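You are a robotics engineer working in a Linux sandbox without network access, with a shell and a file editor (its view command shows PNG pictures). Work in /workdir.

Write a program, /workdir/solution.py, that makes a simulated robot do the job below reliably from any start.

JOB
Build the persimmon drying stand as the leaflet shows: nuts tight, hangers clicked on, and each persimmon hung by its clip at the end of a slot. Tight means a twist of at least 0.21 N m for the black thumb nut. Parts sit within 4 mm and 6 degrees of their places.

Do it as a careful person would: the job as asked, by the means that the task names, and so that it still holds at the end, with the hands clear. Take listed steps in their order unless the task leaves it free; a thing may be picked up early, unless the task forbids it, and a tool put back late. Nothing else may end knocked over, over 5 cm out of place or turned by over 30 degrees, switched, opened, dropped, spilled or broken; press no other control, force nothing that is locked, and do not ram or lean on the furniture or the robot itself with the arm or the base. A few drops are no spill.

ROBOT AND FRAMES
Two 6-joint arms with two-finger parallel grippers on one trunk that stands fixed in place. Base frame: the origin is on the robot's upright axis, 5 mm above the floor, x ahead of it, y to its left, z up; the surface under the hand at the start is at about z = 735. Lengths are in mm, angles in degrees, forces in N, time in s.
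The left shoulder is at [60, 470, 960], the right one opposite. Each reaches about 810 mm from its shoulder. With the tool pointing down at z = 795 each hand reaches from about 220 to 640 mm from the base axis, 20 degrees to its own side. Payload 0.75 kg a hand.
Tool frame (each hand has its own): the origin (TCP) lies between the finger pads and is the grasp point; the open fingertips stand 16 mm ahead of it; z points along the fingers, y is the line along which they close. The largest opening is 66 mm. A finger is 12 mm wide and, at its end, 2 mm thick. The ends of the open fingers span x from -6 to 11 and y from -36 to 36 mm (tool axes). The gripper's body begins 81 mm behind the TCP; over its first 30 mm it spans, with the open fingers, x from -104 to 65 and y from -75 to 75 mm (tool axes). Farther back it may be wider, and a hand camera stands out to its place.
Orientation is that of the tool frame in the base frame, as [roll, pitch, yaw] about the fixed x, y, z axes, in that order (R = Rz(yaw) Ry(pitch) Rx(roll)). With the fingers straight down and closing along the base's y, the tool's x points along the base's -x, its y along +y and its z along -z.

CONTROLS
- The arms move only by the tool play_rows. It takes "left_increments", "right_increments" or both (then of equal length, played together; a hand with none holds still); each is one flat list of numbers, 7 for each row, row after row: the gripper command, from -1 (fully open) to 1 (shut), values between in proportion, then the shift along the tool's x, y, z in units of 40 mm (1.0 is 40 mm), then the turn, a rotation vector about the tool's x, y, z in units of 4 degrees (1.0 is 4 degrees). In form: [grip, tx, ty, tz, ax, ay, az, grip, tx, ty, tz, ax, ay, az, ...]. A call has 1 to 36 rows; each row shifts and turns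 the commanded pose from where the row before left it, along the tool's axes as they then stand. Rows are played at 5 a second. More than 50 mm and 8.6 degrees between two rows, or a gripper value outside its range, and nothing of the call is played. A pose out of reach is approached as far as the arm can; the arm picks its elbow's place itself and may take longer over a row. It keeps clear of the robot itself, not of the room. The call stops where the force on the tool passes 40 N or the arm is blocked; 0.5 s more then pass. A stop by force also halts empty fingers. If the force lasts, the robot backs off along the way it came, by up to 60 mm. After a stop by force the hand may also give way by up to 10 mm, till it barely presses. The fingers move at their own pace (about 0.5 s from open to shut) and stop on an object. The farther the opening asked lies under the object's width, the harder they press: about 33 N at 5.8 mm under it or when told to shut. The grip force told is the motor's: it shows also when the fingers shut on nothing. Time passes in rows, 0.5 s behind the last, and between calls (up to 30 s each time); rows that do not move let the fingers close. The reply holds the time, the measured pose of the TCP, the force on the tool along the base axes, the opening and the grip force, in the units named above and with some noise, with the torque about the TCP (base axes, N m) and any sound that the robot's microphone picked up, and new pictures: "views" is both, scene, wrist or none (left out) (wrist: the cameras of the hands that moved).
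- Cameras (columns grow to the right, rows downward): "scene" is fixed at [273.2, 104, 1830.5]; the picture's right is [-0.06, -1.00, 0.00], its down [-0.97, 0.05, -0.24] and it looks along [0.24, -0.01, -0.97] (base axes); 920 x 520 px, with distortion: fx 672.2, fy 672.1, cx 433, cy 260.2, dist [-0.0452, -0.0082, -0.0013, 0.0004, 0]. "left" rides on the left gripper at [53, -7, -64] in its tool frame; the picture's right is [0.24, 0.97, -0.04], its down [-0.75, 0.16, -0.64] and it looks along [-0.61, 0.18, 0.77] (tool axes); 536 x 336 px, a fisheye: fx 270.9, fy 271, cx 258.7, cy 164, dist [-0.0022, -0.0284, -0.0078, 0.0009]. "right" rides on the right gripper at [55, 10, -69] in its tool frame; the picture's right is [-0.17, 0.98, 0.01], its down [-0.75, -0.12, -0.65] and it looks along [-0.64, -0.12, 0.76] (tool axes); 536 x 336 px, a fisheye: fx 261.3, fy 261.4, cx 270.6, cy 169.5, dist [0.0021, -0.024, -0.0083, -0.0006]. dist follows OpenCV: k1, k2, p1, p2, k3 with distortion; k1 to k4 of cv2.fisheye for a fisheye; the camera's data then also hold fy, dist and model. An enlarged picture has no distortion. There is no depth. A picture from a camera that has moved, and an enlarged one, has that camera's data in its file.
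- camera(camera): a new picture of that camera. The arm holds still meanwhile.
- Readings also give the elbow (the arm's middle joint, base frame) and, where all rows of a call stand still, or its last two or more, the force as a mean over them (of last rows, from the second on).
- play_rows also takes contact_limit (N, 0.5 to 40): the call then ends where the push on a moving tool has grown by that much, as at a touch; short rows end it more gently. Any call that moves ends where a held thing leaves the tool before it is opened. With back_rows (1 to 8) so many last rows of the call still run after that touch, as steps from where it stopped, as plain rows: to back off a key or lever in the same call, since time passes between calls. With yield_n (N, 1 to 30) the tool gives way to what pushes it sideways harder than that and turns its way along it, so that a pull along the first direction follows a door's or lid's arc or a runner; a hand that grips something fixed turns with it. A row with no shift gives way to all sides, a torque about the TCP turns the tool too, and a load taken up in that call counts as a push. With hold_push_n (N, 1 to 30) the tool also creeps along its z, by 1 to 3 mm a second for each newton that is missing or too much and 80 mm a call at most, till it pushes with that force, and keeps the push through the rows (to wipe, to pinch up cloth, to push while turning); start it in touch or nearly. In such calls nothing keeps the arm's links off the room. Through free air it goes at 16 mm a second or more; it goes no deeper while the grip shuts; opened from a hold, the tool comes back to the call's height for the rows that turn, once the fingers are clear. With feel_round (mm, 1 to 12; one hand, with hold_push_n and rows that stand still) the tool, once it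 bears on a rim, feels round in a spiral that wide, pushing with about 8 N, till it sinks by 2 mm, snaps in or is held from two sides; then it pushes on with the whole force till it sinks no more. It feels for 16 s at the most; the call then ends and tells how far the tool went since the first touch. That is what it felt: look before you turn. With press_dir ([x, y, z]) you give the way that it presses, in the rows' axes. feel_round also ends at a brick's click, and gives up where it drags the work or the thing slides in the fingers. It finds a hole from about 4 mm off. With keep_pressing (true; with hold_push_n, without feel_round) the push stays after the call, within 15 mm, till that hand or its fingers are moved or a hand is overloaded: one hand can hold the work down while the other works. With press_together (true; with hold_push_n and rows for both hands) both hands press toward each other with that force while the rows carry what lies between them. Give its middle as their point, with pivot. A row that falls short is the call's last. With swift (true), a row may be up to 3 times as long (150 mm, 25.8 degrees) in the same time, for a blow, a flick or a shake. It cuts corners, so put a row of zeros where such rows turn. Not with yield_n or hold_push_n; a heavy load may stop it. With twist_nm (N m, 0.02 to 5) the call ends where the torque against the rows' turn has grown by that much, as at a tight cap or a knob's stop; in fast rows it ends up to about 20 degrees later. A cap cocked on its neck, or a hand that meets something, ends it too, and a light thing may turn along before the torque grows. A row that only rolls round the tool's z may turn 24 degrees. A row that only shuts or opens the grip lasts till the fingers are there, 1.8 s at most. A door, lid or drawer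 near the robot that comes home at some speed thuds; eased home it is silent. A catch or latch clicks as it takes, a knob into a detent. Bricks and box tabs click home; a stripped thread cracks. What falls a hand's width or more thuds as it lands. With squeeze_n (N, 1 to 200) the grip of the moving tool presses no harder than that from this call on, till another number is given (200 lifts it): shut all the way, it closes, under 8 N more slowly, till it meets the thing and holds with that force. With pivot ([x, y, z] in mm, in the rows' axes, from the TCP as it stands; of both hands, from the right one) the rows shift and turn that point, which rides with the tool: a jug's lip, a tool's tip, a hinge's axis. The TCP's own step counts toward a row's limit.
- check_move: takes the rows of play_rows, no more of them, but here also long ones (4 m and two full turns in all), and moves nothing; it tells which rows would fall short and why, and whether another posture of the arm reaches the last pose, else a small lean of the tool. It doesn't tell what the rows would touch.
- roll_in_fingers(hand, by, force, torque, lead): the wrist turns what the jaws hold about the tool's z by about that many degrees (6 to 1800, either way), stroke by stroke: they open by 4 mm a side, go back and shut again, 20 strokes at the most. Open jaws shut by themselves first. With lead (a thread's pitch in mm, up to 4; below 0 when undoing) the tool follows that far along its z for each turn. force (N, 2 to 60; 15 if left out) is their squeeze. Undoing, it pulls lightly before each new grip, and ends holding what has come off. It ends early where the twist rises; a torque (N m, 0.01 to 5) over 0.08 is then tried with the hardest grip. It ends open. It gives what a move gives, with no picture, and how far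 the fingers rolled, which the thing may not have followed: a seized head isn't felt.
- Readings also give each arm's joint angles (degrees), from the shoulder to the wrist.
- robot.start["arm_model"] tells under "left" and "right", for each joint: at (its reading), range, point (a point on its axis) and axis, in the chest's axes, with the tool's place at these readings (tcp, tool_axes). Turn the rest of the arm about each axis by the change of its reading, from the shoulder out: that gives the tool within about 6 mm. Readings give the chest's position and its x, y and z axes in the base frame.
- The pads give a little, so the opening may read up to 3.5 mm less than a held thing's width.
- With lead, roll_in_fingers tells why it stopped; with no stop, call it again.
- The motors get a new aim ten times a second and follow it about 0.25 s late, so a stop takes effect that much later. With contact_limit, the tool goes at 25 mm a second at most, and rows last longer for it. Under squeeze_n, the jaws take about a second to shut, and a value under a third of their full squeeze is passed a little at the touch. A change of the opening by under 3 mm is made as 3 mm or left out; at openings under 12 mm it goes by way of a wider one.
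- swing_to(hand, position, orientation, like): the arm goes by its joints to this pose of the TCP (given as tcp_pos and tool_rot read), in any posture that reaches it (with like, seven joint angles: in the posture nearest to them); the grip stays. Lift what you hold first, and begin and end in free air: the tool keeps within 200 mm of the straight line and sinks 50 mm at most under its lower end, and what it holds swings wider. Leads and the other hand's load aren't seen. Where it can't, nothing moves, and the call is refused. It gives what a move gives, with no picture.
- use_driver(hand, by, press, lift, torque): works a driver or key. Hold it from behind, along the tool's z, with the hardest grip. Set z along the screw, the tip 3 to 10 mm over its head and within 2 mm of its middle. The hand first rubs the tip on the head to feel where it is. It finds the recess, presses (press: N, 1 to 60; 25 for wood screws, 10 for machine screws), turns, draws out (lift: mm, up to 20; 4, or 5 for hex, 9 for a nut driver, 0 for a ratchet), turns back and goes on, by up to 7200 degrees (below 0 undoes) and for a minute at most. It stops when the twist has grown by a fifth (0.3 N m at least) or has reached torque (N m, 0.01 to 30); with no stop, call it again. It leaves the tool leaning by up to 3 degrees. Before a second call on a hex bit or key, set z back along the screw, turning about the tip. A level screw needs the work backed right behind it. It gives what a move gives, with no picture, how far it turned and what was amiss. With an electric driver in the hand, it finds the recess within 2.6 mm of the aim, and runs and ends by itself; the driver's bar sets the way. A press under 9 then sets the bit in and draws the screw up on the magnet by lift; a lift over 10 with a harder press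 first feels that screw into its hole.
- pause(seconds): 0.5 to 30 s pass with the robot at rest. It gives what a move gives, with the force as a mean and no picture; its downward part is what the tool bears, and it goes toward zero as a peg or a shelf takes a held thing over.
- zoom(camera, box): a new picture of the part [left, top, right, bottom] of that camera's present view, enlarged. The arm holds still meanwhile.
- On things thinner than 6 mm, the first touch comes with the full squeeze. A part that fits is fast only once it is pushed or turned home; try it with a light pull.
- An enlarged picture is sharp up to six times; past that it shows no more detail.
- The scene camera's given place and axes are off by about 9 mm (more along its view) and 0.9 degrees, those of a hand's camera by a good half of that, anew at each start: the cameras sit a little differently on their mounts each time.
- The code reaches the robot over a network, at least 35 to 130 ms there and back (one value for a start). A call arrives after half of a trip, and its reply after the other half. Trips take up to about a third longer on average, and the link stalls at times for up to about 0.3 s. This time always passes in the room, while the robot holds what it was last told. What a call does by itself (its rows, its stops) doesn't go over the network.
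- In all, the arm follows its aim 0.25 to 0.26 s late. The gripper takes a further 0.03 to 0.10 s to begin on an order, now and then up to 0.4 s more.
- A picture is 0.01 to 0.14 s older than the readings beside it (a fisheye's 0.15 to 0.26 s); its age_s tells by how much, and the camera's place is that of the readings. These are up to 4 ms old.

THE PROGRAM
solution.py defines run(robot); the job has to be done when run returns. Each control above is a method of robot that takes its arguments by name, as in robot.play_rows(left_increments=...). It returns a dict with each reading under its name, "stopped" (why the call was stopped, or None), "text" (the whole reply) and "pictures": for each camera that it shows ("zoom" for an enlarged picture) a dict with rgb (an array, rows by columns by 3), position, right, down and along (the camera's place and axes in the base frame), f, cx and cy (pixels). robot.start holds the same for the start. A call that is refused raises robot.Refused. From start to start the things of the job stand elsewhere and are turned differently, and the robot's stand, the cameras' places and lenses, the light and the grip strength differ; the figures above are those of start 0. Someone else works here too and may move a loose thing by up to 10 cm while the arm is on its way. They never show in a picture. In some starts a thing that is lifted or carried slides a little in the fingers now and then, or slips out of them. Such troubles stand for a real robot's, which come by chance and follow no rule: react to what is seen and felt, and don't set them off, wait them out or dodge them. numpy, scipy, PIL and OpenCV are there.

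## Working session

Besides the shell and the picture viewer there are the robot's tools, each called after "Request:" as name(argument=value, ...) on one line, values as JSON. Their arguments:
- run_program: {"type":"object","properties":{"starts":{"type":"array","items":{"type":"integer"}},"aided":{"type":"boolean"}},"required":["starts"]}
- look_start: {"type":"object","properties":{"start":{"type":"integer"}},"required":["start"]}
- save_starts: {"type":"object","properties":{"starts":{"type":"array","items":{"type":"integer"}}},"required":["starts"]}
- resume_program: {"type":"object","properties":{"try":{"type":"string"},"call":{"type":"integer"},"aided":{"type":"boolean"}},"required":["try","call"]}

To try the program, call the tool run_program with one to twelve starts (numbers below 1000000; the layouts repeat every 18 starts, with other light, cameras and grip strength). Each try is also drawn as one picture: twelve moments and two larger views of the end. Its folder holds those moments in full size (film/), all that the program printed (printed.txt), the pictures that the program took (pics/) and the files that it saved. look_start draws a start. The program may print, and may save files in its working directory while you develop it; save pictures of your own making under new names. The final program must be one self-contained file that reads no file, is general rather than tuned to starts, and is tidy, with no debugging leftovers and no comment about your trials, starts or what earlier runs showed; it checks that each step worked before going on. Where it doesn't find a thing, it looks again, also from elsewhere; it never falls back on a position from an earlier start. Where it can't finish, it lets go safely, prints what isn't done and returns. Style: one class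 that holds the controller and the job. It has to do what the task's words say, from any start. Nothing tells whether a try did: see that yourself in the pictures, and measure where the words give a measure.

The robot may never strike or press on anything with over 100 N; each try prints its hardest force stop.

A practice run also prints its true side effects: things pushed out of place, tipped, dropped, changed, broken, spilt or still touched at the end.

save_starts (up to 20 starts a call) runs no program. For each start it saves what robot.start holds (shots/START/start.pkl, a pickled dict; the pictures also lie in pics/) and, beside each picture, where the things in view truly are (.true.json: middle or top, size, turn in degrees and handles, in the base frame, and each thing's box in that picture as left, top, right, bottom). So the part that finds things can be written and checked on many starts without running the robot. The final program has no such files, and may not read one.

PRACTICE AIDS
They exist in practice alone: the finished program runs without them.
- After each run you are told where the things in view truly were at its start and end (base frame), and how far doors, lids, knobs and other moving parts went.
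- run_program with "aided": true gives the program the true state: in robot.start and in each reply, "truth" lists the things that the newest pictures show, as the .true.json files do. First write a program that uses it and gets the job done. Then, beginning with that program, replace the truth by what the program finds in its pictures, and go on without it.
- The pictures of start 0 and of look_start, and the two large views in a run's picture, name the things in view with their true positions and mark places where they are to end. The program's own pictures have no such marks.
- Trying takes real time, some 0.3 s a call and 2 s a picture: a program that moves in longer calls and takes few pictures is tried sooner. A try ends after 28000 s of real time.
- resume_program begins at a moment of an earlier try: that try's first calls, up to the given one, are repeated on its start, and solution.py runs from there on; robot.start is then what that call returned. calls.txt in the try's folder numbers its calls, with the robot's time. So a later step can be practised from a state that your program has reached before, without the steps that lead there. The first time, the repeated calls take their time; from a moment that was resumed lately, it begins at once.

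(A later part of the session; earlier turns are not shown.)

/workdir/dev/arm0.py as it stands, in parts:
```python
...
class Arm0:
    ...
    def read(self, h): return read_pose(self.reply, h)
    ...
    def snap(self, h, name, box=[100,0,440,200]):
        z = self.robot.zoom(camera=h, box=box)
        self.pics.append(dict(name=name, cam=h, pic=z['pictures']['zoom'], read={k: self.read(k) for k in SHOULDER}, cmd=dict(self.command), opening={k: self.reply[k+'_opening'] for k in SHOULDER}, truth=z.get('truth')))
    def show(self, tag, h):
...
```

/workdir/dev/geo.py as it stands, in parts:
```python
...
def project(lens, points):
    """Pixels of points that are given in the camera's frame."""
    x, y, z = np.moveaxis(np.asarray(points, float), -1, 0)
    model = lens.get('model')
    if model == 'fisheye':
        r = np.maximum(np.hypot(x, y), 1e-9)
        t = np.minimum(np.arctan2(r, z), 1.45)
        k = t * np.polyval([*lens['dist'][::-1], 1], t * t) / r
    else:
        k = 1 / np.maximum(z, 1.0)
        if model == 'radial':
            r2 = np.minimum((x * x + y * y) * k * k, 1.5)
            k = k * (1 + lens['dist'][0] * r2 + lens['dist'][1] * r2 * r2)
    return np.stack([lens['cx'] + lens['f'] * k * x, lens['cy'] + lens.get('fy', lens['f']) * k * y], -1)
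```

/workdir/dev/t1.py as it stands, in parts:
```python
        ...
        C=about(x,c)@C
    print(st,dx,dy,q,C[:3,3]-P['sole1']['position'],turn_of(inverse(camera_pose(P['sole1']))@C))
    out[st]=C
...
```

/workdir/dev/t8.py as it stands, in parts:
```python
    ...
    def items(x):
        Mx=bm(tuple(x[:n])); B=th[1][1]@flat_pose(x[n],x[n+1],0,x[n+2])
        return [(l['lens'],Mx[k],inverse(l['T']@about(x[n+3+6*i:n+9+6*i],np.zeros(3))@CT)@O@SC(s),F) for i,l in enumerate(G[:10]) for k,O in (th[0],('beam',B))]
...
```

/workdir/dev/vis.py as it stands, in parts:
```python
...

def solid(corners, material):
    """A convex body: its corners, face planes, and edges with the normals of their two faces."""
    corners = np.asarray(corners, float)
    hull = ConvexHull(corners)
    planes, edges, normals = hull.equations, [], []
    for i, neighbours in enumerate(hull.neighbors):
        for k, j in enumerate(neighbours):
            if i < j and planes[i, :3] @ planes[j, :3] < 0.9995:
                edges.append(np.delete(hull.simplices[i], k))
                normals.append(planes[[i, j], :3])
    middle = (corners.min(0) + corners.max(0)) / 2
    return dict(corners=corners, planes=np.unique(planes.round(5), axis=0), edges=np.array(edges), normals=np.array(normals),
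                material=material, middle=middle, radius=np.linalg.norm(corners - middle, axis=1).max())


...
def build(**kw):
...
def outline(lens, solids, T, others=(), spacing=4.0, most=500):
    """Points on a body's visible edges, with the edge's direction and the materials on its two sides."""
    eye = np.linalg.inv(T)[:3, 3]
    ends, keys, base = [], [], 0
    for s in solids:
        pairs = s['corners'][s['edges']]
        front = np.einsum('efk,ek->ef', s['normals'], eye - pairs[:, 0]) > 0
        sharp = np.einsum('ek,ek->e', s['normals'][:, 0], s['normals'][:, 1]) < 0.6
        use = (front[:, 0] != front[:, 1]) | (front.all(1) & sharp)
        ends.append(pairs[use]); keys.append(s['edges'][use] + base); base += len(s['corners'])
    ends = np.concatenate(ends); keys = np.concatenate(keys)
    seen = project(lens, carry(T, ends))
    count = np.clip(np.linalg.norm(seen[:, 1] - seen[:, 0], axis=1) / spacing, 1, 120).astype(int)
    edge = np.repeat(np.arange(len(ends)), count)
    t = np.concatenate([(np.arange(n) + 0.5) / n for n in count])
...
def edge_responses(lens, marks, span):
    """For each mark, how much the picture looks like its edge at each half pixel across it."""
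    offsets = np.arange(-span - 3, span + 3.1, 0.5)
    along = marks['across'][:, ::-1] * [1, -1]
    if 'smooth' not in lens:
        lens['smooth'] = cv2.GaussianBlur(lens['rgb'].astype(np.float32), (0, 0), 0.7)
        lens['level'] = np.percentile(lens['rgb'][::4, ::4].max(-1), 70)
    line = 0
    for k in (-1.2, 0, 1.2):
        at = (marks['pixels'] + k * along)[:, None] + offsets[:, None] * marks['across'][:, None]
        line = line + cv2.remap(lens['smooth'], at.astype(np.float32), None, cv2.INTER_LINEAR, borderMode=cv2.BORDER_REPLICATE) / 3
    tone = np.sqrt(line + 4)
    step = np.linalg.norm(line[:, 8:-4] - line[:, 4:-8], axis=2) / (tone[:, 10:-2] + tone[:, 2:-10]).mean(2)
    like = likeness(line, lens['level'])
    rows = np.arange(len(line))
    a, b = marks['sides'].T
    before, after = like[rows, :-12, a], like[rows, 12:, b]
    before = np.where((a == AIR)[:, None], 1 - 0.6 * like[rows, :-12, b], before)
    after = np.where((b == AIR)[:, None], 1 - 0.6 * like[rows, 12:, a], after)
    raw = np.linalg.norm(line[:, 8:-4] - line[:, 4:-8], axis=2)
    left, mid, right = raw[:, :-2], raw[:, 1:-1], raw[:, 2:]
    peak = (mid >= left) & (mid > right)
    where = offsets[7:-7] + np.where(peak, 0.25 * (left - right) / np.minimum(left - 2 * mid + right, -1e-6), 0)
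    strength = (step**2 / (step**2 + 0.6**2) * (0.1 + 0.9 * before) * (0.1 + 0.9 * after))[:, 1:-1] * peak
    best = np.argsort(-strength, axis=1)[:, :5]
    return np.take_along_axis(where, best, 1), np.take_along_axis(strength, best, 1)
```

View /workdir/tmp/a.png

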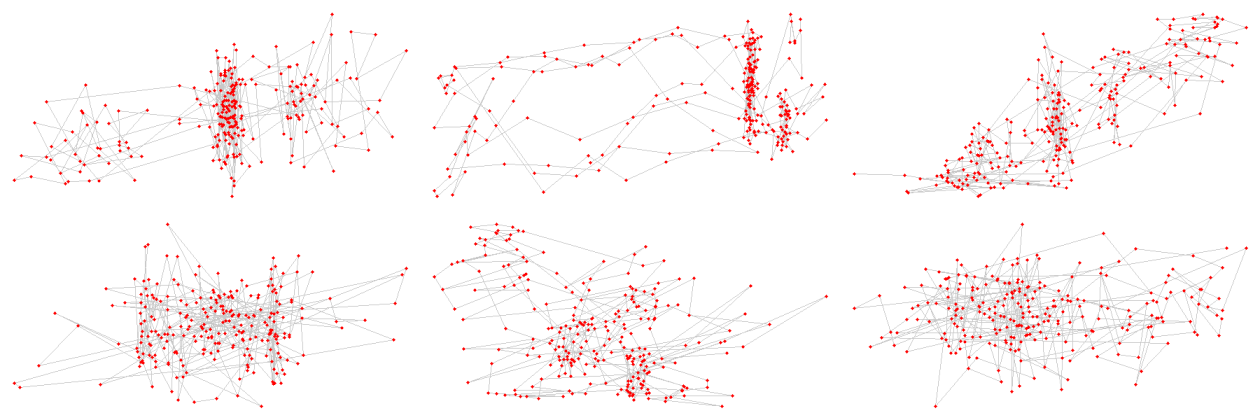

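```bash
mkdir -p /workdir/src && cd /workdir/src && cat > 10_geo.py <<'E'
"""Builds the persimmon drying stand: posts, beam, thumb nuts, hangers and persimmons.

One Kalman filter holds the places of all parts and cameras and the errors of the joint readings. It is fed by
fitting the parts' edges to the pictures. Lengths are in mm, angles in degrees, forces in N.
"""
from itertools import product

import cv2
import numpy as np
from scipy.spatial import ConvexHull
from scipy.spatial.transform import Rotation

RAD = np.pi / 180
X, Y, UP = np.eye(3)


# ---------------------------------------------------------------------------------------------------- poses

def unit(v):
    v = np.asarray(v, float)
    return v / np.maximum(np.linalg.norm(v, axis=-1, keepdims=True), 1e-12)


def turn(vector):
    """Rotation matrix of a rotation vector."""
    return cv2.Rodrigues(RAD * np.asarray(vector, float))[0]


def turn_of(matrix):
    """Rotation vector of a rotation or a pose."""
    return Rotation.from_matrix(matrix[:3, :3]).as_rotvec(degrees=True)


def pose(position=(0, 0, 0), rotation=None):
    out = np.eye(4)
    out[:3, 3] = position
    if rotation is not None:
        out[:3, :3] = rotation
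    return out


def flat_pose(x, y, z, yaw=0.0):
    return pose((x, y, z), turn(yaw * UP))


def inverse(T):
    return pose(-T[:3, :3].T @ T[:3, 3], T[:3, :3].T)


def carry(T, points):
    return np.asarray(points, float) @ T[:3, :3].T + T[:3, 3]


def shifted(T, shift):
    return pose(T[:3, 3] + shift, T[:3, :3])


def yaw_of(T):
    return np.degrees(np.arctan2(T[1, 0], T[0, 0]))


def tilt_of(T):
    return np.degrees(np.arccos(np.clip(T[2, 2], -1, 1)))


def wrap(angle, period=360.0):
    return (angle + period / 2) % period - period / 2


def gap(A, B):
    """Distance and angle between two poses."""
    cosine = ((A[:3, :3] * B[:3, :3]).sum() - 1) / 2
    return np.linalg.norm(A[:3, 3] - B[:3, 3]), np.degrees(np.arccos(np.clip(cosine, -1, 1)))


def blend(A, B, t):
    return pose(A[:3, 3] + t * (B[:3, 3] - A[:3, 3]), A[:3, :3] @ turn(t * turn_of(A[:3, :3].T @ B[:3, :3])))


def tool_axes(heading, lean=0.0, bank=0.0):
    """Fingers down and closing across the heading, their tips leaning out along it and banked to its left."""
    return turn(heading * UP) @ turn(bank * X) @ turn((180 - lean) * Y)


def ramp(value, low, high):
    return np.clip((value - low) / (high - low), 0, 1)


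# ----------------------------------------------------------------------------------------------------- arms

SIDE = {'left': 1, 'right': -1}
OTHER = {'left': 'right', 'right': 'left'}
SHOULDER = {hand: np.array([60.0, 470.0 * side, 960.0]) for hand, side in SIDE.items()}
LINKS = np.array([[0, 0, 0], [59.7, 0, 300], [300, 0, 0], [0, 0, 0], [199.8, 0, 0], [0, 0, 0]])
AXES = np.array([UP, Y, Y, X, Y, X])
ZERO = np.array([0, 0, 90.0, 0, 0, 0])
FLANGE = turn(90 * Y)
LIMITS = np.array([[-150, -60, 24, -95, 12, -168], [150, 66, 150, 95, 120, 168]])
# How far the command runs ahead of a joint that turns backward or forward against its friction.
SLACK = np.array([[-0.2, -1.8, -0.45, -0.2, -0.5, -0.1], [0.2, 0.6, 0.65, 0.2, 0.0, 0.3]])
STIFFNESS = np.array([3.5, 7.0, 5.0, 0.6, 1.0, 0.3])  # N m per degree


def chain(hand, q):
    """Tool pose, and each joint's point and axis, at these joint angles."""
    R, p, points, axes = np.eye(3), SHOULDER[hand], [], []
    for angle, axis, link in zip(q - ZERO, AXES, LINKS):
        points.append(p)
        axes.append(R @ axis)
        R = R @ turn(axis * angle)
        p = p + R @ link
    return pose(p, R @ FLANGE), np.array(points), np.array(axes)


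def forward(hand, q):
    return chain(hand, q)[0]


def backward(hand, T):
    """Joint angles for a tool pose, elbow up and wrist bent down; the arm is stretched toward a pose out of reach."""
    w = T[:3, 3] - LINKS[4, 0] * T[:3, 2] - SHOULDER[hand]
    upper, fore, d = np.linalg.norm(LINKS[1]), LINKS[2, 0], np.linalg.norm(w)
    crook = np.degrees(np.arctan2(LINKS[1, 0], LINKS[1, 2]))
    q1 = np.degrees(np.arctan2(w[1], w[0]))
    q2 = np.degrees(np.arccos(w[2] / d) - np.arccos(min((upper**2 + d * d - fore**2) / (2 * upper * d), 1))) - crook
    q3 = np.degrees(np.arccos(min((d * d - upper**2 - fore**2) / (2 * upper * fore), 1))) + crook
    W = (turn(q1 * UP) @ turn((q2 + q3 - 90) * Y)).T @ T[:3, :3] @ FLANGE.T
    wrist = [np.arctan2(W[1, 0], -W[2, 0]), np.arccos(np.clip(W[0, 0], -1, 1)), np.arctan2(W[0, 1], W[0, 2])]
    return np.array([q1, q2, q3, *np.degrees(wrist)])


def leeway(q):
    """How far the joints are from their limits."""
    return min((q - LIMITS[0]).min(), (LIMITS[1] - q).min())


def jacobian(hand, q, point):
    """Shift of a point that rides with the tool, and the tool's turn, for a degree of each joint."""
    _, points, axes = chain(hand, q)
    return np.vstack([RAD * np.cross(axes, point - points).T, axes.T])


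def read_pose(reply, hand):
    rotation = Rotation.from_euler('xyz', reply[hand + '_tool_rot'], degrees=True)
    return pose(reply[hand + '_tcp_pos'], rotation.as_matrix())


E
cat > 20_shapes.py <<'E'
# --------------------------------------------------------------------------------------------------- shapes

AIR, PALE, BROWN, ORANGE, GREEN, BLACK, HOLE, WHITE, STEEL, HIDDEN = range(10)


def solid(corners, material):
    """A convex body: its corners, face planes, and edges with the normals of their two faces."""
    corners = np.asarray(corners, float)
    hull = ConvexHull(corners)
    planes, edges, normals = hull.equations, [], []
    for i, neighbours in enumerate(hull.neighbors):
        for k, j in enumerate(neighbours):
            if i < j and planes[i, :3] @ planes[j, :3] < 0.9995:
                edges.append(np.delete(hull.simplices[i], k))
                normals.append(planes[[i, j], :3])
    middle = (corners.min(0) + corners.max(0)) / 2
    return dict(corners=corners, triangles=corners[hull.simplices], planes=np.unique(planes.round(5), axis=0),
                edges=np.array(edges), normals=np.array(normals), material=material, middle=middle,
                radius=np.linalg.norm(corners - middle, axis=1).max())


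def box(length, width, low, high, material, x=0.0):
    return solid(list(product((x - length / 2, x + length / 2), (-width / 2, width / 2), (low, high))), material)


def lathe(rings, sides, material, x=0.0):
    """A body through regular polygons, given as (height, radius)."""
    angles = (np.arange(sides) + 0.5) * 2 * np.pi / sides
    return solid([(x + r * np.cos(a), r * np.sin(a), z) for z, r in rings for a in angles], material)


def skin(solids, spacing):
    """Points all over some bodies."""
    points = []
    for a, b, c in np.concatenate([s['triangles'] for s in solids]):
        n = int(max(np.linalg.norm([b - a, c - a, c - b], axis=1)) / spacing) + 1
        points += [a + (i * (b - a) + j * (c - a)) / n for i in range(n + 1) for j in range(n + 1 - i)]
    points = np.array(points)
    thinned = points[np.unique(np.round(points / spacing), axis=0, return_index=True)[1]]
    return np.concatenate([thinned] + [s['corners'] for s in solids])


# The kit at its nominal size; the filter finds the common scale.
SPAN, PITCH = 135.0, 72.0
SOLE_TOP, TENON, POST_TOP, STUD = 26.0, 21.0, 102.5, 32.5
BEAM_TOP, NOTCH_FLOOR, NOTCH = 22.0, 17.0, 30.0
PLATE_LOW, PLATE_TOP, SLOT_END, HANGER_END = 15.5, 19.5, 46.5, 72.0
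STEM, HEAD_LOW, HEAD_TOP = 2.6, 66.0, 76.0
LANDS = [-155] + [k * PITCH + s * NOTCH / 2 for k in (-1, 0, 1) for s in (-1, 1)] + [155]
PRONG = [(SLOT_END, 3.2, PLATE_TOP), (62, 3.2, PLATE_TOP), (HANGER_END, 7.3, PLATE_LOW + 1),
         (HANGER_END, 14, PLATE_LOW + 1), (62, 14, PLATE_TOP), (SLOT_END, 14, PLATE_TOP)]
SHAPES = {
    'sole': [box(330, 160, 0, SOLE_TOP, BROWN)]
    + [box(21, 21, SOLE_TOP - 1, SOLE_TOP + 0.03, HOLE, s * SPAN) for s in (-1, 1)],
    'block': [box(120, 70, 0, 26, BROWN)],
    'post': [box(20, 20, -TENON, 0, PALE), box(26, 26, 0, POST_TOP, PALE),
             lathe([(POST_TOP, 3.9), (POST_TOP + STUD - 1, 3.9), (POST_TOP + STUD, 3)], 16, STEEL)],
    'beam': [box(310, 28, 0, NOTCH_FLOOR, PALE)]
    + [box(b - a, 28, NOTCH_FLOOR, BEAM_TOP, PALE, (a + b) / 2) for a, b in zip(LANDS[::2], LANDS[1::2])]
    + [lathe([(BEAM_TOP - 1, 4.6), (BEAM_TOP + 0.03, 4.6)], 16, HOLE, s * SPAN) for s in (-1, 1)],
    'nut': [lathe([(0, 15), (16, 15)], 10, BLACK), lathe([(15, 4.4), (16.03, 4.4)], 16, HOLE)],
    'hanger': [box(2 * SLOT_END, 28, PLATE_LOW, PLATE_TOP, GREEN), box(26, 16, PLATE_TOP, 32.5, GREEN)]
    + [box(3.5, 28, 0, PLATE_LOW, GREEN, s * 16) for s in (-1, 1)]
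    + [solid([(s * x, t * y, z) for x, y, top in PRONG for z in (PLATE_LOW, top)], GREEN)
       for s, t in product((-1, 1), repeat=2)],
    'persimmon': [lathe([(0, 13), (7, 22), (17, 27.3), (29, 28.3), (41, 24), (49, 10)], 24, ORANGE),
                  lathe([(46, 20), (49, 20), (51.5, 4)], 8, HIDDEN),
                  lathe([(50, STEM), (HEAD_LOW - 2, STEM)], 12, WHITE),
                  lathe([(HEAD_LOW - 2, 4.5), (HEAD_LOW, 7.5), (HEAD_TOP, 7.5)], 20, WHITE)],
}

TIP = 16.0
FINGER_OUTLINE = [(x, y, z) for z, xs, thick in ((TIP + 1, (-3, 8), 4), (-35, (-27, 27), 26), (-85, (-24, 27), 26))
                  for x in xs for y in (-1, thick)]
FINGERS = {s: solid(np.array(FINGER_OUTLINE) * [1, s, 1], HIDDEN) for s in (-1, 1)}
PALM = [box(70, 150, -115, -81, HIDDEN), box(70, 80, -215, -115, HIDDEN), box(70, 50, -145, -81, HIDDEN, -70),
        box(40, 56, -100, -62, HIDDEN, 50)]
LIMB = [box(1, 1, 0, 1, HIDDEN)]
FINGER_SKIN = {s: skin([finger], 5) for s, finger in FINGERS.items()}
PALM_SKIN = skin(PALM, 14)
SKINS = {kind: skin(solids, 8) for kind, solids in SHAPES.items()}


def distance(bodies, points, far=60.0):
    """How near the points come to (solids, placement) pairs; below zero if one is inside."""
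    least = far
    for solids, T in bodies:
        inner, scale = carry(np.linalg.inv(T), points), np.linalg.norm(T[:3, 0])
        for s in solids:
            near = inner[((inner - s['middle'])**2).sum(1) < (s['radius'] + max(least, 0))**2]
            if len(near):
                least = min(least, scale * (near @ s['planes'][:, :3].T + s['planes'][:, 3]).max(1).min())
    return least


def cast(bodies, rays):
    """First hit of each ray from the origin on (solids, placement) pairs: range, normal and material."""
    reach, normal, material = np.full(len(rays), 1e6), np.zeros((len(rays), 3)), np.zeros(len(rays), int)
    for solids, T in bodies:
        back = np.linalg.inv(T)
        eye, ways = back[:3, 3], rays @ back[:3, :3].T
        square = (ways * ways).sum(1)
        for s in solids:
            to = s['middle'] - eye
            near = np.flatnonzero(to @ to - (ways @ to)**2 / square < s['radius']**2)
            if not len(near):
                continue
            slope = ways[near] @ s['planes'][:, :3].T
            slope[np.abs(slope) < 1e-9] = 1e-9
            t = -(s['planes'][:, :3] @ eye + s['planes'][:, 3]) / slope
            enter = np.where(slope < 0, t, -1e9)
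            face, first = enter.argmax(1), enter.max(1)
            hit = (first < np.where(slope > 0, t, 1e9).min(1)) & (first > 0) & (first < reach[near])
            reach[near[hit]], material[near[hit]] = first[hit], s['material']
            normal[near[hit]] = unit(s['planes'][face[hit], :3] @ T[:3, :3].T)
    return reach, normal, material


E
cat > 30_vision.py <<'E'
# ------------------------------------------------------------------------------------------------- pictures

def camera_pose(picture):
    u, _, vt = np.linalg.svd(np.column_stack([picture['right'], picture['down'], picture['along']]))
    return pose(picture['position'], u @ vt)


def project(lens, points):
    """Pixels of points that are given in the camera's frame."""
    x, y, z = np.moveaxis(np.asarray(points, float), -1, 0)
    if lens.get('model') == 'fisheye':
        r = np.maximum(np.hypot(x, y), 1e-9)
        t = np.minimum(np.arctan2(r, z), 1.45)
        k = t * np.polyval([*lens['dist'][::-1], 1], t * t) / r
    else:
        k = 1 / np.maximum(z, 1.0)
        if lens.get('model') == 'radial':
            r2 = np.minimum((x * x + y * y) * k * k, 1.5)
            k = k * (1 + lens['dist'][0] * r2 + lens['dist'][1] * r2 * r2)
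    return np.stack([lens['cx'] + lens['f'] * k * x, lens['cy'] + lens.get('fy', lens['f']) * k * y], -1)


def in_view(lens, points, border=3):
    pixels, size = project(lens, points), np.array(lens['rgb'].shape[1::-1])
    return (points[..., 2] > 15) & (pixels > border).all(-1) & (pixels < size - 1 - border).all(-1)


def colours_at(picture, pixels, blur):
    """The picture's colours at an array of rows of pixels, blurred over about that many pixels."""
    level = 2**int(np.clip(np.round(np.log2(blur)), 0, 3))
    blurred = picture.setdefault('blurred', {})
    if level not in blurred:
        blurred[level] = cv2.GaussianBlur(picture['rgb'].astype(np.float32), (0, 0), 0.7 * level)
    return cv2.remap(blurred[level], pixels.astype(np.float32), None, cv2.INTER_LINEAR, borderMode=cv2.BORDER_REPLICATE)


def likeness(picture, colours, material):
    """How much colours look like a material."""
    r, g, b = np.moveaxis(colours, -1, 0)
    total, top = r + g + b + 12, np.maximum(np.maximum(r, g), b)
    light = top / picture['light']
    if material in (PALE, BROWN, ORANGE):
        return ramp((r - b) / total, 0.04, 0.12) * ramp((r - g) / total, -0.05, -0.01)
    if material == GREEN:
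        return ramp((g - r) / total, 0.08, 0.16) * ramp((g - b) / total, 0.08, 0.17)
    if material == BLACK:
        return ramp(light, 0.62, 0.38) * ramp(np.abs(g - r) / total, 0.3, 0.15)
    if material == HOLE:
        return ramp(light, 1.1, 0.5)
    if material == WHITE:
        return ramp(np.minimum(np.minimum(r, g), b) / (top + 1), 0.55, 0.75) * ramp(light, 0.5, 0.9)
    return np.ones_like(r)


def fitness(picture, before, after, sides):
    """How well the colours on the two sides of edges (a row for each edge) go with the materials expected there."""
    out = np.ones(before.shape[:-1])
    for pair in np.unique(sides, axis=0):
        rows = (sides == pair).all(1)
        for colours, own, opposite in ((before[rows], *pair), (after[rows], *pair[::-1])):
            if own != AIR:
                out[rows] *= 0.1 + 0.9 * likeness(picture, colours, own)
            elif opposite not in (STEEL, WHITE):
                out[rows] *= 1 - 0.55 * likeness(picture, colours, opposite)
    return out


def contrast(before, after):
    step = ((after - before)**2).sum(-1) / ((before + after).sum(-1) * 2 / 3 + 16)
    return step / (step + 0.36)


def outline(picture, solids, T, others=(), spacing=4.0, most=300):
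    """Marks on a body's visible edges: the point, its pixel, the way across the edge and the materials on both sides."""
    eye, ends = np.linalg.inv(T)[:3, 3], []
    for s in solids:
        pairs = s['corners'][s['edges']]
        front = np.einsum('efk,ek->ef', s['normals'], eye - pairs[:, 0]) > 0
        sharp = (s['normals'][:, 0] * s['normals'][:, 1]).sum(1) < 0.6
        ends.append(pairs[(front[:, 0] != front[:, 1]) | (front.all(1) & sharp)])
    ends = np.concatenate(ends)
    seen = project(picture, carry(T, ends))
    count = np.clip(np.linalg.norm(seen[:, 1] - seen[:, 0], axis=1) / spacing, 1, 150).astype(int)
    edge = np.repeat(np.arange(len(ends)), count)
    way = ends[edge, 1] - ends[edge, 0]
    points = ends[edge, 0] + np.concatenate([(np.arange(n) + 0.5) / n for n in count])[:, None] * way
    keep = some_of(np.flatnonzero(in_view(picture, carry(T, points))), 3 * most)
    there, ahead = carry(T, points[keep]), carry(T, points[keep] + 0.1 * unit(way[keep]))
    pixels = project(picture, there)
    across = unit(project(picture, ahead) - pixels)[:, ::-1] * [1, -1]
    beside = np.concatenate([pixels - 0.1 * across, pixels + 0.1 * across]) - [picture['cx'], picture['cy']]
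    hits = cast([(solids, T), *others], unit(np.column_stack([beside, np.full(len(beside), picture['f'])])))
    reach, normal, material = (a.reshape(2, len(there), *a.shape[1:]) for a in hits)
    visible = (np.abs(reach.min(0) - np.linalg.norm(there, axis=1)) < 1) & (material != HIDDEN).all(0)
    differs = (material[0] != material[1]) | (np.abs(reach[0] - reach[1]) > 2) | ((normal[0] * normal[1]).sum(1) < 0.8)
    keep = some_of(np.flatnonzero(visible & differs), most)
    return dict(points=there[keep], pixels=pixels[keep], across=across[keep], sides=material[:, keep].T)


def some_of(items, most):
    return items[np.linspace(0, len(items) - 1, min(most, len(items))).astype(int)]


def edges_near(picture, marks, span):
    """For each mark the five likeliest edges within a span of pixels across it: their offsets and strengths."""
    coarse = max(1.0, span / 14)
    offsets = coarse * np.arange(-span / coarse - 3.5, span / coarse + 3.6, 0.5)
    at = marks['pixels'][:, None] + offsets[:, None] * marks['across'][:, None]
    along = coarse * marks['across'][:, None, ::-1] * [1, -1]
    line = sum(colours_at(picture, at + k * along, coarse) for k in (-1.2, 0, 1.2)) / 3
    step = np.linalg.norm(line[:, 8:-4] - line[:, 4:-8], axis=2)
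    left, middle, right = step[:, :-2], step[:, 1:-1], step[:, 2:]
    peak = (middle >= left) & (middle > right)
    where = offsets[7:-7] + peak * coarse * 0.25 * (left - right) / np.minimum(left - 2 * middle + right, -1e-6)
    strength = peak * contrast(line[:, 5:-9], line[:, 9:-5])
    strength *= fitness(picture, line[:, 2:-12], line[:, 12:-2], marks['sides'])
    best = np.argsort(-strength, axis=1)[:, :5]
    return np.take_along_axis(where, best, 1), np.take_along_axis(strength, best, 1)


def match_edges(slopes, where, strength, weight, wide, narrow, starts):
    """Finds the state, with a unit normal prior, that moves the marks onto edges.

    The tolerance of each mark shrinks from wide to narrow. Gives the best state that any of the starts leads to,
    its information matrix and how well each mark is met.
    """
    states, trust = starts, weight * np.minimum(1, 2 * strength.max(1))
    for t in np.linspace(0, 1.2, 11):
        sigma = wide * (narrow / wide)**min(t, 1)
        share = strength * np.exp(-0.5 * ((where - (states @ slopes.T)[..., None]) / sigma[:, None])**2)
        total = share.sum(2)
        pull = slopes.T * (trust * total / (total + 0.15) / sigma**2)[:, None]
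        information = pull @ slopes + np.eye(slopes.shape[1])
        states = np.linalg.solve(information, pull @ ((share * where).sum(2) / (total + 1e-9))[..., None])[..., 0]
    met = (strength * np.exp(-0.5 * ((where - (states @ slopes.T)[..., None]) / (1.7 * narrow[:, None]))**2)).max(2)
    best = np.argmax(met @ weight / weight.sum() - 0.004 * (states**2).sum(1))
    return states[best], information[best], met[best]


E
cat > 40_state.py <<'E'
# -------------------------------------------------------------------------------------------------- the job

COUNT = {'sole': 1, 'beam': 1, 'persimmon': 6, 'post': 2, 'block': 1, 'hanger': 3, 'nut': 2}
# The turn about its upright axis after which a part looks the same.
PERIOD = {'sole': 180, 'beam': 180, 'persimmon': 15, 'post': 90, 'block': 180, 'hanger': 180, 'nut': 36}
TABLE_HEIGHT = 738.0
WORK_AREA = np.array([[195.0, -570.0], [830.0, 570.0]])
ON_TABLE = np.array([1, 1, 0.03, 0.02, 0.02, 1])
# Views from above all things for the left hand, mirrored for the right: x, y, height, heading, lean, bank.
SURVEY = [(330, 200, 260, -25, 5, 0), (300, 250, 230, -40, 35, 0), (280, 30, 240, 5, 0, -22),
          (400, 190, 240, -35, -25, 0), (500, 300, 230, -80, 0, 20), (540, 310, 240, -150, -15, 0),
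          (390, 380, 240, -5, -5, 15), (230, 330, 250, 15, -20, 0)]


def kind_of(name):
    return name.split()[0]


class StandBuilder:
    """Controller and job. A step that does not work out raises RuntimeError, and is tried again from a fresh look."""

    def __init__(self, robot):
        self.robot, self.reply = robot, robot.start
        self.lenses = robot.start['pictures']
        self.random = np.random.default_rng(0)
        self.joints = {hand: backward(hand, read_pose(robot.start, hand)) for hand in SIDE}
        self.aim = dict(self.joints)
        self.jaws = {hand: -1.0 for hand in SIDE}
        self.bias = {hand: np.zeros(6) for hand in SIDE}
        self.last_view = {hand: forward(hand, self.joints[hand]) for hand in SIDE}
        self.scale = 1.0
        self.parts = [kind if n == 1 else f'{kind} {i + 1}' for kind, n in COUNT.items() for i in range(n)]
        frames = ['table', 'scene camera', *self.parts]
        frames += [hand + piece for hand in SIDE for piece in ('', ' camera', ' joints')]
        self.slot = {name: slice(6 * i + 1, 6 * i + 7) for i, name in enumerate(frames)}
        self.covariance = 1e-6 * np.eye(6 * len(frames) + 1)
        self.parent, self.local = {}, {}
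        self.put('table', None, flat_pose(0, 0, TABLE_HEIGHT))
        self.put('scene camera', None, camera_pose(self.lenses['scene']))
        for hand in SIDE:
            self.put(hand, None, np.eye(4))
            self.put(hand + ' camera', hand, inverse(read_pose(robot.start, hand)) @ camera_pose(self.lenses[hand]))
        self.doubt_setup()

    # ---- what is known: a tree of frames, each with six entries in the filter's state; entry 0 is the kit's scale

    def put(self, name, parent, local, spread=0.0):
        """Sets a frame anew, at a pose in its parent."""
        self.parent[name], self.local[name] = parent, local
        self.covariance[self.slot[name]] = self.covariance[:, self.slot[name]] = 0
        self.doubt(name, np.maximum(spread, 1e-3))

    def doubt(self, name, spread):
        """A frame may have shifted and turned by about that much, along and about its parent's axes."""
        axes = np.kron(np.eye(2), self.local[name][:3, :3] if name in self.local else np.eye(3))
        self.covariance[self.slot[name], self.slot[name]] += axes.T @ np.diag(np.ones(6) * spread)**2 @ axes

    def doubt_setup(self):
        self.covariance[0, 0] += 0.05**2
        self.doubt('table', [0, 0, 8, 0.05, 0.05, 0])
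        self.doubt('scene camera', [10, 10, 12, 0.9, 0.9, 0.9])
        for hand in SIDE:
            self.doubt(hand + ' joints', [1, 1.2, 1.5, 2.5, 2.5, 2.5])
            self.doubt(hand + ' camera', [5, 5, 5, 0.5, 0.5, 0.5])

    def forget(self, name):
        self.parent.pop(name, None)

    def known(self, kind=None):
        return [name for name in self.parts if name in self.parent and kind in (None, kind_of(name))]

    def remember(self):
        return dict(self.parent), dict(self.local), dict(self.bias), self.scale, self.covariance.copy()

    def recall(self, memory):
        self.parent, self.local, self.bias = (dict(table) for table in memory[:3])
        self.scale, self.covariance = memory[3], memory[4].copy()

    def correct(self, change):
        self.scale += change[0]
        for name in self.local:
            step = change[self.slot[name]]
            self.local[name] = self.local[name] @ pose(step[:3], turn(step[3:]))
        for hand in SIDE:
            self.bias[hand] = self.bias[hand] + change[self.slot[hand + ' joints']]

    def drift(self, joints):
        """What the joints' biases don't explain of a hand's place changes as the hand moves."""
        for hand in SIDE:
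            now = forward(hand, joints[hand])
            shift, angle = gap(now, self.last_view[hand])
            kept = np.exp(-shift / 200 - angle / 60)
            self.last_view[hand], self.local[hand] = now, blend(np.eye(4), self.local[hand], kept)
            self.covariance[self.slot[hand]] *= kept
            self.covariance[:, self.slot[hand]] *= kept
            self.doubt(hand, np.sqrt(1 - kept**2) * np.repeat([0.6, 0.15], 3) + np.repeat([0.06, 0.04], 3))

    def where(self, name, joints=None):
        if name in SIDE:
            return forward(name, (joints or self.joints)[name] + self.bias[name]) @ self.local[name]
        return self.where(self.parent[name], joints) @ self.local[name] if self.parent[name] else self.local[name]

    def twists(self, name, joints):
        """How a frame moves for each entry of the state: shift at the base's origin, and turn in radians."""
        out = self.twists(self.parent[name], joints) if self.parent[name] else np.zeros((6, len(self.covariance)))
        if name in SIDE:
            _, points, axes = chain(name, joints[name] + self.bias[name])
            out[:, self.slot[name + ' joints']] = RAD * np.vstack([np.cross(points, axes).T, axes.T])
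        T = self.where(name, joints)
        R = T[:3, :3]
        out[:, self.slot[name]] = np.block([[R, RAD * np.cross(T[:3, 3], R.T).T], [0 * R, RAD * R]])
        return out

    def sized(self, T):
        return pose(T[:3, 3], self.scale * T[:3, :3])

    def point(self, name, nominal):
        """Where points of a part's nominal shape are."""
        return carry(self.sized(self.where(name)), nominal)

    def part_bodies(self, without=(), joints=None):
        return [(SHAPES[kind_of(name)], self.sized(self.where(name, joints)))
                for name in self.known() if name not in without]

    def hand_bodies(self, hand, joints, opening):
        T = self.where(hand, joints)
        return [([FINGERS[s]], T @ pose(s * opening / 2 * Y)) for s in FINGERS] + [(PALM, T)]

    def scenery(self, picture, without=()):
        """All that may hide something in a picture, in its camera's frame."""
        joints, bodies = picture['joints'], self.part_bodies(without, picture['joints'])
        for hand in SIDE:
            own = picture['camera'] == hand + ' camera'
            bodies += self.hand_bodies(hand, joints, picture['openings'][hand])[:2 if own else 3]
            points = chain(hand, joints[hand] + self.bias[hand])[1]
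            for a, b in zip(points[1:3], points[2:4]):
                across = 85 * unit(np.cross(b - a, UP))
                bodies.append((LIMB, pose(a, np.column_stack([across, np.cross(unit(b - a), across), b - a]))))
        view = inverse(self.where(picture['camera'], joints))
        return [(solids, view @ T) for solids, T in bodies]

E
cat > 50_seeing.py <<'E'
    # ---- seeing

    def snap(self, camera, points=None, margin=10.0):
        """An enlarged picture of these points, in a list that is empty if they are out of view."""
        lens = self.lenses[camera]
        size = np.array(lens['rgb'].shape[1::-1])
        low, high = np.array([40, 0]), size - [41, 1]
        if points is not None:
            points = carry(inverse(self.where(camera + ' camera')), np.atleast_2d(points))
            points = points[in_view(lens, points)]
            if not len(points):
                return []
            pixels = project(lens, points)
            border = np.maximum(margin * lens['f'] / np.linalg.norm(points, axis=1, keepdims=True), 12)
            low, high = (pixels - border).min(0), (pixels + border).max(0)
            grow = np.maximum(size[1] / 5 - (high - low), 0) / 2
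            low, high = np.maximum(low - grow, 0), np.minimum(high + grow, size - 1)
        picture = dict(self.robot.zoom(camera=camera, box=[int(v) for v in (*low, *high)])['pictures']['zoom'])
        picture.update(camera=camera + ' camera', joints=dict(self.joints),
                       openings={hand: self.opening(hand) for hand in SIDE},
                       light=max(np.percentile(picture['rgb'][::4, ::4].max(-1), 75), 90))
        self.drift(self.joints)
        return [picture]

    def measure(self, name, picture, root, shrink):
        """A part's marks in a picture: how the whitened state moves them, the edges near them and their weights."""
        joints = picture['joints']
        camera, T = self.where(picture['camera'], joints), self.where(name, joints)
        marks = outline(picture, SHAPES[kind_of(name)], inverse(camera) @ self.sized(T), self.scenery(picture, [name]))
        points = marks['points']
        if len(points) < 12:
            return None
        depth, density = points[:, 2:], picture['f'] / points[:, 2]
        slope = np.column_stack([marks['across'], -(marks['across'] * points[:, :2] / depth).sum(1)])
        slope, points = density[:, None] * slope @ camera[:3, :3].T, carry(camera, points)
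        slopes = np.hstack([slope, np.cross(points, slope)]) @ (self.twists(name, joints)
                                                                - self.twists(picture['camera'], joints))
        slopes[:, 0] = (slope * (points - T[:3, 3])).sum(1) / self.scale
        slopes = slopes @ root
        noise = np.maximum(0.7, 0.35 * density)
        span = max(min(3 * np.percentile(np.linalg.norm(slopes, axis=1), 80), 130) * shrink, 4 * np.median(noise))
        where, strength = edges_near(picture, marks, span)
        return dict(slopes=slopes, where=where, strength=strength, weight=np.full(len(noise), min(0.5, 25 / len(noise))),
                    wide=np.maximum(span / 3, noise), narrow=np.maximum(span / 12 * (shrink > 0), noise),
                    border=marks['sides'][:, 0] != marks['sides'][:, 1])

    def fit(self, name, pictures, least=0.45):
        """Fits a part's edges to pictures, and updates the filter if they fit well enough. Gives how well, or 0."""
        memory = self.remember()
        root = np.linalg.cholesky(self.covariance + 1e-10 * np.eye(len(self.covariance)))
        moved = np.zeros(len(root))
        for shrink, tries in ((1, 24), (0.35, 1), (0.12, 1), (0, 1)):
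            found = [m for m in (self.measure(name, picture, root, shrink) for picture in pictures) if m]
            if not found:
                self.recall(memory)
                return 0
            m = {key: np.concatenate([one[key] for one in found]) for key in found[0]}
            effect = m['slopes'] * (np.sqrt(m['weight']) / m['narrow'])[:, None]
            sizes, axes = np.linalg.eigh(effect.T @ effect)
            axes = axes[:, sizes >= min(0.003, sizes[-1])]
            starts = self.random.normal(size=(tries, axes.shape[1]))
            starts[0] = moved @ axes
            state, information, met = match_edges(m['slopes'] @ axes, m['where'] + (m['slopes'] @ moved)[:, None],
                                                  m['strength'], m['weight'], m['wide'], m['narrow'], starts)
            self.correct(root @ (axes @ state - moved))
            moved = axes @ state
        weight = m['weight'] * np.where(m['border'], 1, 0.2)
        quality = met @ weight / (weight.sum() + 1)
        if quality < least or moved @ moved > 60:
            self.recall(memory)
            return 0
        gained = root @ axes
        self.covariance -= gained @ (np.eye(len(state)) - np.linalg.inv(information)) @ gained.T
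        self.covariance = (self.covariance + self.covariance.T) / 2
        return quality

    def unexplained(self, kind, pictures, points):
        """Which points have a kind's colour in the pictures without being part of something known."""
        votes, views = np.zeros(len(points)), np.zeros(len(points))
        for picture in pictures:
            there = carry(inverse(self.where(picture['camera'], picture['joints'])), points)
            like = likeness(picture, colours_at(picture, project(picture, there)[None], 2)[0], SHAPES[kind][0]['material'])
            seen = in_view(picture, there)
            votes, views = votes + seen * like, views + seen
        return votes > 0.45 * views

    def candidates(self, kind, pictures, area, attitudes):
        """Poses within an area of the table at which a kind's outline shows in the pictures, the likeliest first."""
        solids, extent = SHAPES[kind], np.ptp(SKINS[kind], axis=0)
        found = []
        for attitude in attitudes:
            reach = max(3.0, 0.04 * (np.abs(attitude[:2, :3]) @ extent).max())
            base = self.sized(self.where('table') @ attitude)
            grid = np.array(list(product(*(np.arange(a, b, 1.7 * reach) for a, b in area.T), [0.0])))
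            core = carry(base, solids[0]['middle'])
            grid = grid[self.unexplained(kind, pictures, grid + core)]
            taken = self.part_bodies()
            tiles = np.floor(grid / (30 * reach))
            for tile in np.unique(tiles, axis=0):
                spots = grid[(tiles == tile).all(1)]
                middle = spots.mean(0)
                views = []
                for picture in pictures:
                    view = inverse(self.where(picture['camera'], picture['joints']))
                    if in_view(picture, carry(view, middle + core), 15):
                        views.append((np.linalg.norm(carry(view, middle + core)) / picture['f'], len(views), picture, view))
                period = PERIOD[kind] if tilt_of(attitude) < 1 else 360
                for yaw in np.arange(0, period, 9) if period > 20 else [0]:
                    turned = flat_pose(0, 0, 0, yaw) @ base
                    score, count = np.zeros(len(spots)), 20
                    for _, _, picture, view in sorted(views)[:3]:
                        marks = outline(picture, solids, view @ shifted(turned, middle), most=70)
                        border = (marks['sides'] == AIR).any(1)
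                        if border.sum() < 8:
                            continue
                        there = marks['points'][border, None] + (spots - middle) @ view[:3, :3].T
                        step = reach * picture['f'] / there[..., 2].mean()
                        pixels, across = project(picture, there), step * marks['across'][border, None]
                        before, after = (colours_at(picture, pixels + s * across, step / 2) for s in (-1, 1))
                        seen = in_view(picture, there)
                        score += (seen * contrast(before, after)**3 * fitness(picture, before, after, marks['sides'][border])).sum(0)
                        count += seen.sum(0)
                    score /= count
                    found += [(score[i], flat_pose(*spots[i], yaw) @ attitude) for i in np.argsort(-score)[:12]]
        found.sort(key=lambda item: -item[0])
        chosen = []
        for score, T in found:
            if score > 0.25 and len(chosen) < 30 and all(gap(T, other)[0] > 12 for other in chosen):
                chosen.append(T)
        return chosen

    def search(self, names, pictures, area=WORK_AREA, fallen=False):
        """Looks for parts of one kind in the pictures."""
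        kind, names = kind_of(names[0]), list(names)
        attitudes = [flat_pose(0, 0, 26 * self.scale * (kind == 'post'))]
        spread = ON_TABLE * max(4.0, 0.03 * np.ptp(SKINS[kind][:, 0]))
        rated = []
        for T in self.candidates(kind, pictures, area, attitudes):
            if len(rated) < 2 * len(names) + 3 and self.is_vacant(kind, self.where('table') @ T):
                memory = self.remember()
                self.put(names[0], 'table', T, spread)
                rated.append((self.fit(names[0], pictures), self.local[names[0]]))
                self.recall(memory)
        for quality, T in sorted(rated, key=lambda item: -item[0]):
            if names and quality and self.is_vacant(kind, self.where('table') @ T):
                self.put(names[0], 'table', T, spread)
                if self.fit(names[0], pictures):
                    names.pop(0)
                else:
                    self.forget(names[0])
        return not names

    def is_vacant(self, kind, T):
        return distance(self.part_bodies(), carry(self.sized(T), SKINS[kind])) > -7 or (
            kind in ('post', 'block') and distance(self.part_bodies(['block'] if kind == 'post' else self.known('post')),
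                                                   carry(self.sized(T), SKINS[kind])) > -7)

    def survey(self):
        """Finds all parts, and calibrates cameras and arms on them."""
        for hand in SIDE:
            self.swing(hand, [self.parking(hand)])
        corners = [(x, y, TABLE_HEIGHT) for x, y in product(*np.linspace(*WORK_AREA, 12).T)]
        pictures = self.snap('scene', corners, 60)
        for name in ('sole', 'beam'):
            if self.search([name], pictures[:1]):
                pictures += self.snap('scene', self.point(name, SKINS[name]), 25)
                self.fit(name, pictures[-1:])
        for hand, side in SIDE.items():
            for x, y, height, heading, lean, bank in SURVEY:
                view = pose((x, side * y, TABLE_HEIGHT + height), tool_axes(side * heading, lean, side * bank))
                self.swing(hand, [backward(hand, view)])
                pictures += self.snap(hand)
                for name in self.known():
                    self.fit(name, pictures[-1:])
            self.swing(hand, [self.parking(hand)])
        self.sort_out(pictures)

    def sort_out(self, pictures):
        for kind in COUNT:
            missing = [name for name in self.parts if kind_of(name) == kind and name not in self.parent]
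            if missing:
                memory = self.remember()
                self.search(missing, pictures)
                found = {name: self.local[name] for name in missing if name in self.parent}
                self.recall(memory)
                for name, T in found.items():
                    self.put(name, 'table', T, 2 * ON_TABLE + (kind == 'post') * 0.7)
        self.covariance *= 9
        for picture in pictures:
            self.drift(picture['joints'])
            for name in self.known():
                self.fit(name, [picture])

E
cat > 60_moving.py <<'E'
    # ---- moving

    def opening(self, hand):
        return self.reply[hand + '_opening']

    def note(self, reply):
        self.reply = reply
        self.joints = {hand: backward(hand, read_pose(reply, hand)) for hand in SIDE}

    def play(self, aims, **options):
        """Commands a list of joint angles for each given hand, one for each row."""
        for first in range(0, len(next(iter(aims.values()))), 36):
            rows = {}
            for hand in aims:
                poses = [forward(hand, q) for q in (self.aim[hand], *aims[hand][first:first + 36])]
                steps = [inverse(A) @ B for A, B in zip(poses, poses[1:])]
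                rows[hand + '_increments'] = [float(v) for D in steps
                                              for v in (self.jaws[hand], *D[:3, 3] / 40, *turn_of(D) / 4)]
            self.note(self.robot.play_rows(**rows, **options))
            for hand in aims:
                self.aim[hand] = self.joints[hand] if self.reply['stopped'] else aims[hand][first:first + 36][-1]
            if self.reply['stopped']:
                raise RuntimeError(f"the arm was stopped: {self.reply['stopped']}")

    def lead(self, hand, path):
        """Commands that take the joints along a path in spite of their friction."""
        q, lag, aims = self.joints[hand], self.aim[hand] - self.joints[hand], []
        for following in path:
            moving = np.minimum(np.abs(following - q) / [0.05, 0.1, 0.1, 0.15, 0.15, 0.3], 1)**2
            lag, q = lag + moving * (np.where(following > q, SLACK[1], SLACK[0]) - lag), following
            aims.append(q + lag)
        return aims

    def swing(self, hand, stations, pace=34.0):
        """Goes by the joints through stations, starting and ending softly, and comes to rest."""
        stations = np.array([self.joints[hand], *stations])
        fine = np.concatenate([np.linspace(a, b, 8, endpoint=False) for a, b in zip(stations, stations[1:])] + [stations[-1:]])
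        poses = [forward(hand, q) for q in fine]
        rows = np.cumsum([0] + [max(np.divide(gap(A, B), (pace, pace / 5.5))) + 1e-6 for A, B in zip(poses, poses[1:])])
        count = int(rows[-1]) + 4
        speed = np.minimum(np.minimum(np.arange(count) + 0.5, count - 0.5 - np.arange(count)) / 3, 1)
        progress = np.cumsum(speed) / speed.sum() * rows[-1]
        aims = self.lead(hand, np.column_stack([np.interp(progress, rows, angles) for angles in fine.T]))
        self.play({hand: aims + aims[-1:] * 2})

    def parking(self, hand):
        return backward(hand, pose((150, 260 * SIDE[hand], TABLE_HEIGHT + 290), tool_axes(-65 * SIDE[hand])))

E
cat > 90_run.py <<'E'

def run(robot):
    StandBuilder(robot).build()
E
cat > /workdir/dev/dbg.py <<'E'
"""Development wrapper: logging, truth comparison, overlays."""
import os
os.environ['OMP_NUM_THREADS']='1'; os.environ['OPENBLAS_NUM_THREADS']='1'
import glob, pickle, time, types, sys
from PIL import Image
core = types.ModuleType('core'); SRC=''.join(open(f).read() for f in sorted(glob.glob('/workdir/src/*.py')))
import linecache; linecache.cache['core.py']=(len(SRC),None,SRC.splitlines(True),'core.py')
exec(compile(SRC,'core.py','exec'),core.__dict__); sys.modules['core']=core
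from core import *
np.set_printoptions(precision=2, suppress=True, linewidth=220)
def truth_things(tr):
    out=[]
    for t in tr or []:
        k=t['name'].split()[-1]
        if k in COUNT: out.append((k,np.array(t['centre']),t['yaw']+(90 if k in('hanger','block') else 0),t['tilt']))
    return out
class Dbg(StandBuilder):
    draw=False; keep=False
    def __init__(self, robot, out='log.txt'):
        self.f=open(out,'w') if out else sys.stdout; self.pics=[]; self.t0=time.time(); self.count=0; self.truth=robot.start.get('truth'); self.quiet=0
        super().__init__(robot)
    def log(self,*a): print(f"[{time.time()-self.t0:4.0f} {self.reply['clock']:5.0f}]",*[round(float(x),2) if isinstance(x,(float,np.floating)) else x for x in a],file=self.f,flush=True)
    def overlay(self,p,names=None,fn=None,hands=False):
        im=p['rgb'].copy(); view=inverse(self.where(p['camera'],p['joints']))
        for n in names or self.known():
            m=outline(p,SHAPES[kind_of(n)],view@self.sized(self.where(n,p['joints'])),self.scenery(p,[n]),most=500,spacing=5)
            for u,v in np.round(m['pixels']).astype(int): im[v,u]=(255,0,255)
        if hands:
            for solids,T in self.scenery(p,self.parts):
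                for s in solids:
                    for e in s['edges']:
                        P=carry(T,np.linspace(*s['corners'][e],20)); P=P[P[:,2]>5]
                        if len(P)>1: cv2.polylines(im,[np.round(project(p,P)).astype(np.int32)],False,(255,255,0))
        if p['camera']!='scene camera': im=im[::-1,::-1]
        if fn: Image.fromarray(im).save(fn)
        return im
    def compare(self,names=None):
        th=truth_things(self.truth); out=[]
        for n in names or self.parts:
            if n not in self.parent: out.append((n,None)); continue
            k=kind_of(n); S=SKINS[k]; c=self.point(n,(S.min(0)+S.max(0))/2); T=self.where(n)
            c2=[t for t in th if t[0]==k]
            if not c2: continue
            t=min(c2,key=lambda t:np.linalg.norm(t[1]-c))
            out.append((n,np.r_[c-t[1],wrap(yaw_of(T)-t[2],PERIOD[k]) if k!='persimmon' else 0,tilt_of(T)-t[3]]))
        return out
    def snap(self,*a,**k):
        r=super().snap(*a,**k)
        for p in r:
            p['id']=self.count; self.count+=1
            if self.keep: self.pics.append(p)
        return r
    def save(self,fn='data.pkl'):
        pickle.dump(dict(start=self.robot.start,pics=[{k:v for k,v in p.items() if k!='blurred'} for p in self.pics],memory=self.remember()),open(fn,'wb'))
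E
cat > /workdir/solution.py <<'E'
import sys; sys.path.insert(0,'/workdir/dev')
from dbg import *
import traceback
def run(robot):
    B=Dbg(robot); B.keep=True
    try:
        B.survey()
        B.log('scale',B.scale,'table',B.where('table')[2,3],B.bias)
        for n,e in B.compare(): B.log(n,e)
        # finger pictures
        for h,s in SIDE.items():
            B.swing(h,[backward(h,pose((420,s*170,1000),tool_axes(-s*10,45)))])
            for j in (-1,-0.2,0.6):
                B.jaws[h]=j; B.play({h:[B.aim[h]]*5})
                B.snap(h); B.snap(h,carry(B.where(h),[(0,t*B.opening(h)/2,10) for t in(-1,1)]),22)
            B.jaws[h]=-1
            B.swing(h,[B.parking(h)])
        B.swing('left',[backward('left',pose((330,190,1060),tool_axes(-80,45)))])
        for hd in (0,90,180):
            B.swing('right',[backward('right',pose((380,-130,980),tool_axes(hd,0)))]); B.snap('left')
    except Exception: B.log(traceback.format_exc())
    B.save()
E
cd /workdir/dev && python3 -c "
from dbg import *
print({k:len(v) for k,v in SKINS.items()},len(PALM_SKIN),len(FINGER_SKIN[1]))
for x,y,hh,a,l,b in SURVEY:
    q=backward('left',pose((x,y,738+hh),tool_axes(a,l,b))); print(q,leeway(q))
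"
```

```text
{'sole': 2078, 'block': 410, 'post': 335, 'beam': 728, 'nut': 110, 'hanger': 220, 'persimmon': 461} 488 580
[-45.93   2.29  99.31   1.86  73.73 -21.38] 46.2651119925317
[-43.87 -22.58 137.89   4.47  29.82  -7.05] 12.111173146602454
[-59.71  14.34  89.67 -11.08  56.42 -60.16] 44.423463074234334
[-38.75  36.04  55.55  -1.73 113.35  -4.09] 6.653502269956277
[-26.01  13.15  92.88  13.67  58.31  48.39] 46.311457464203976
[-23.12  23.83  73.7   12.46  73.71 124.29] 42.16822243892434
[-22.62   4.57 101.69  12.76  83.4  -20.82] 36.59578424439951
[-27.4  -15.1  122.45 -13.34  87.76 -40.1 ] 27.549505275968272
```

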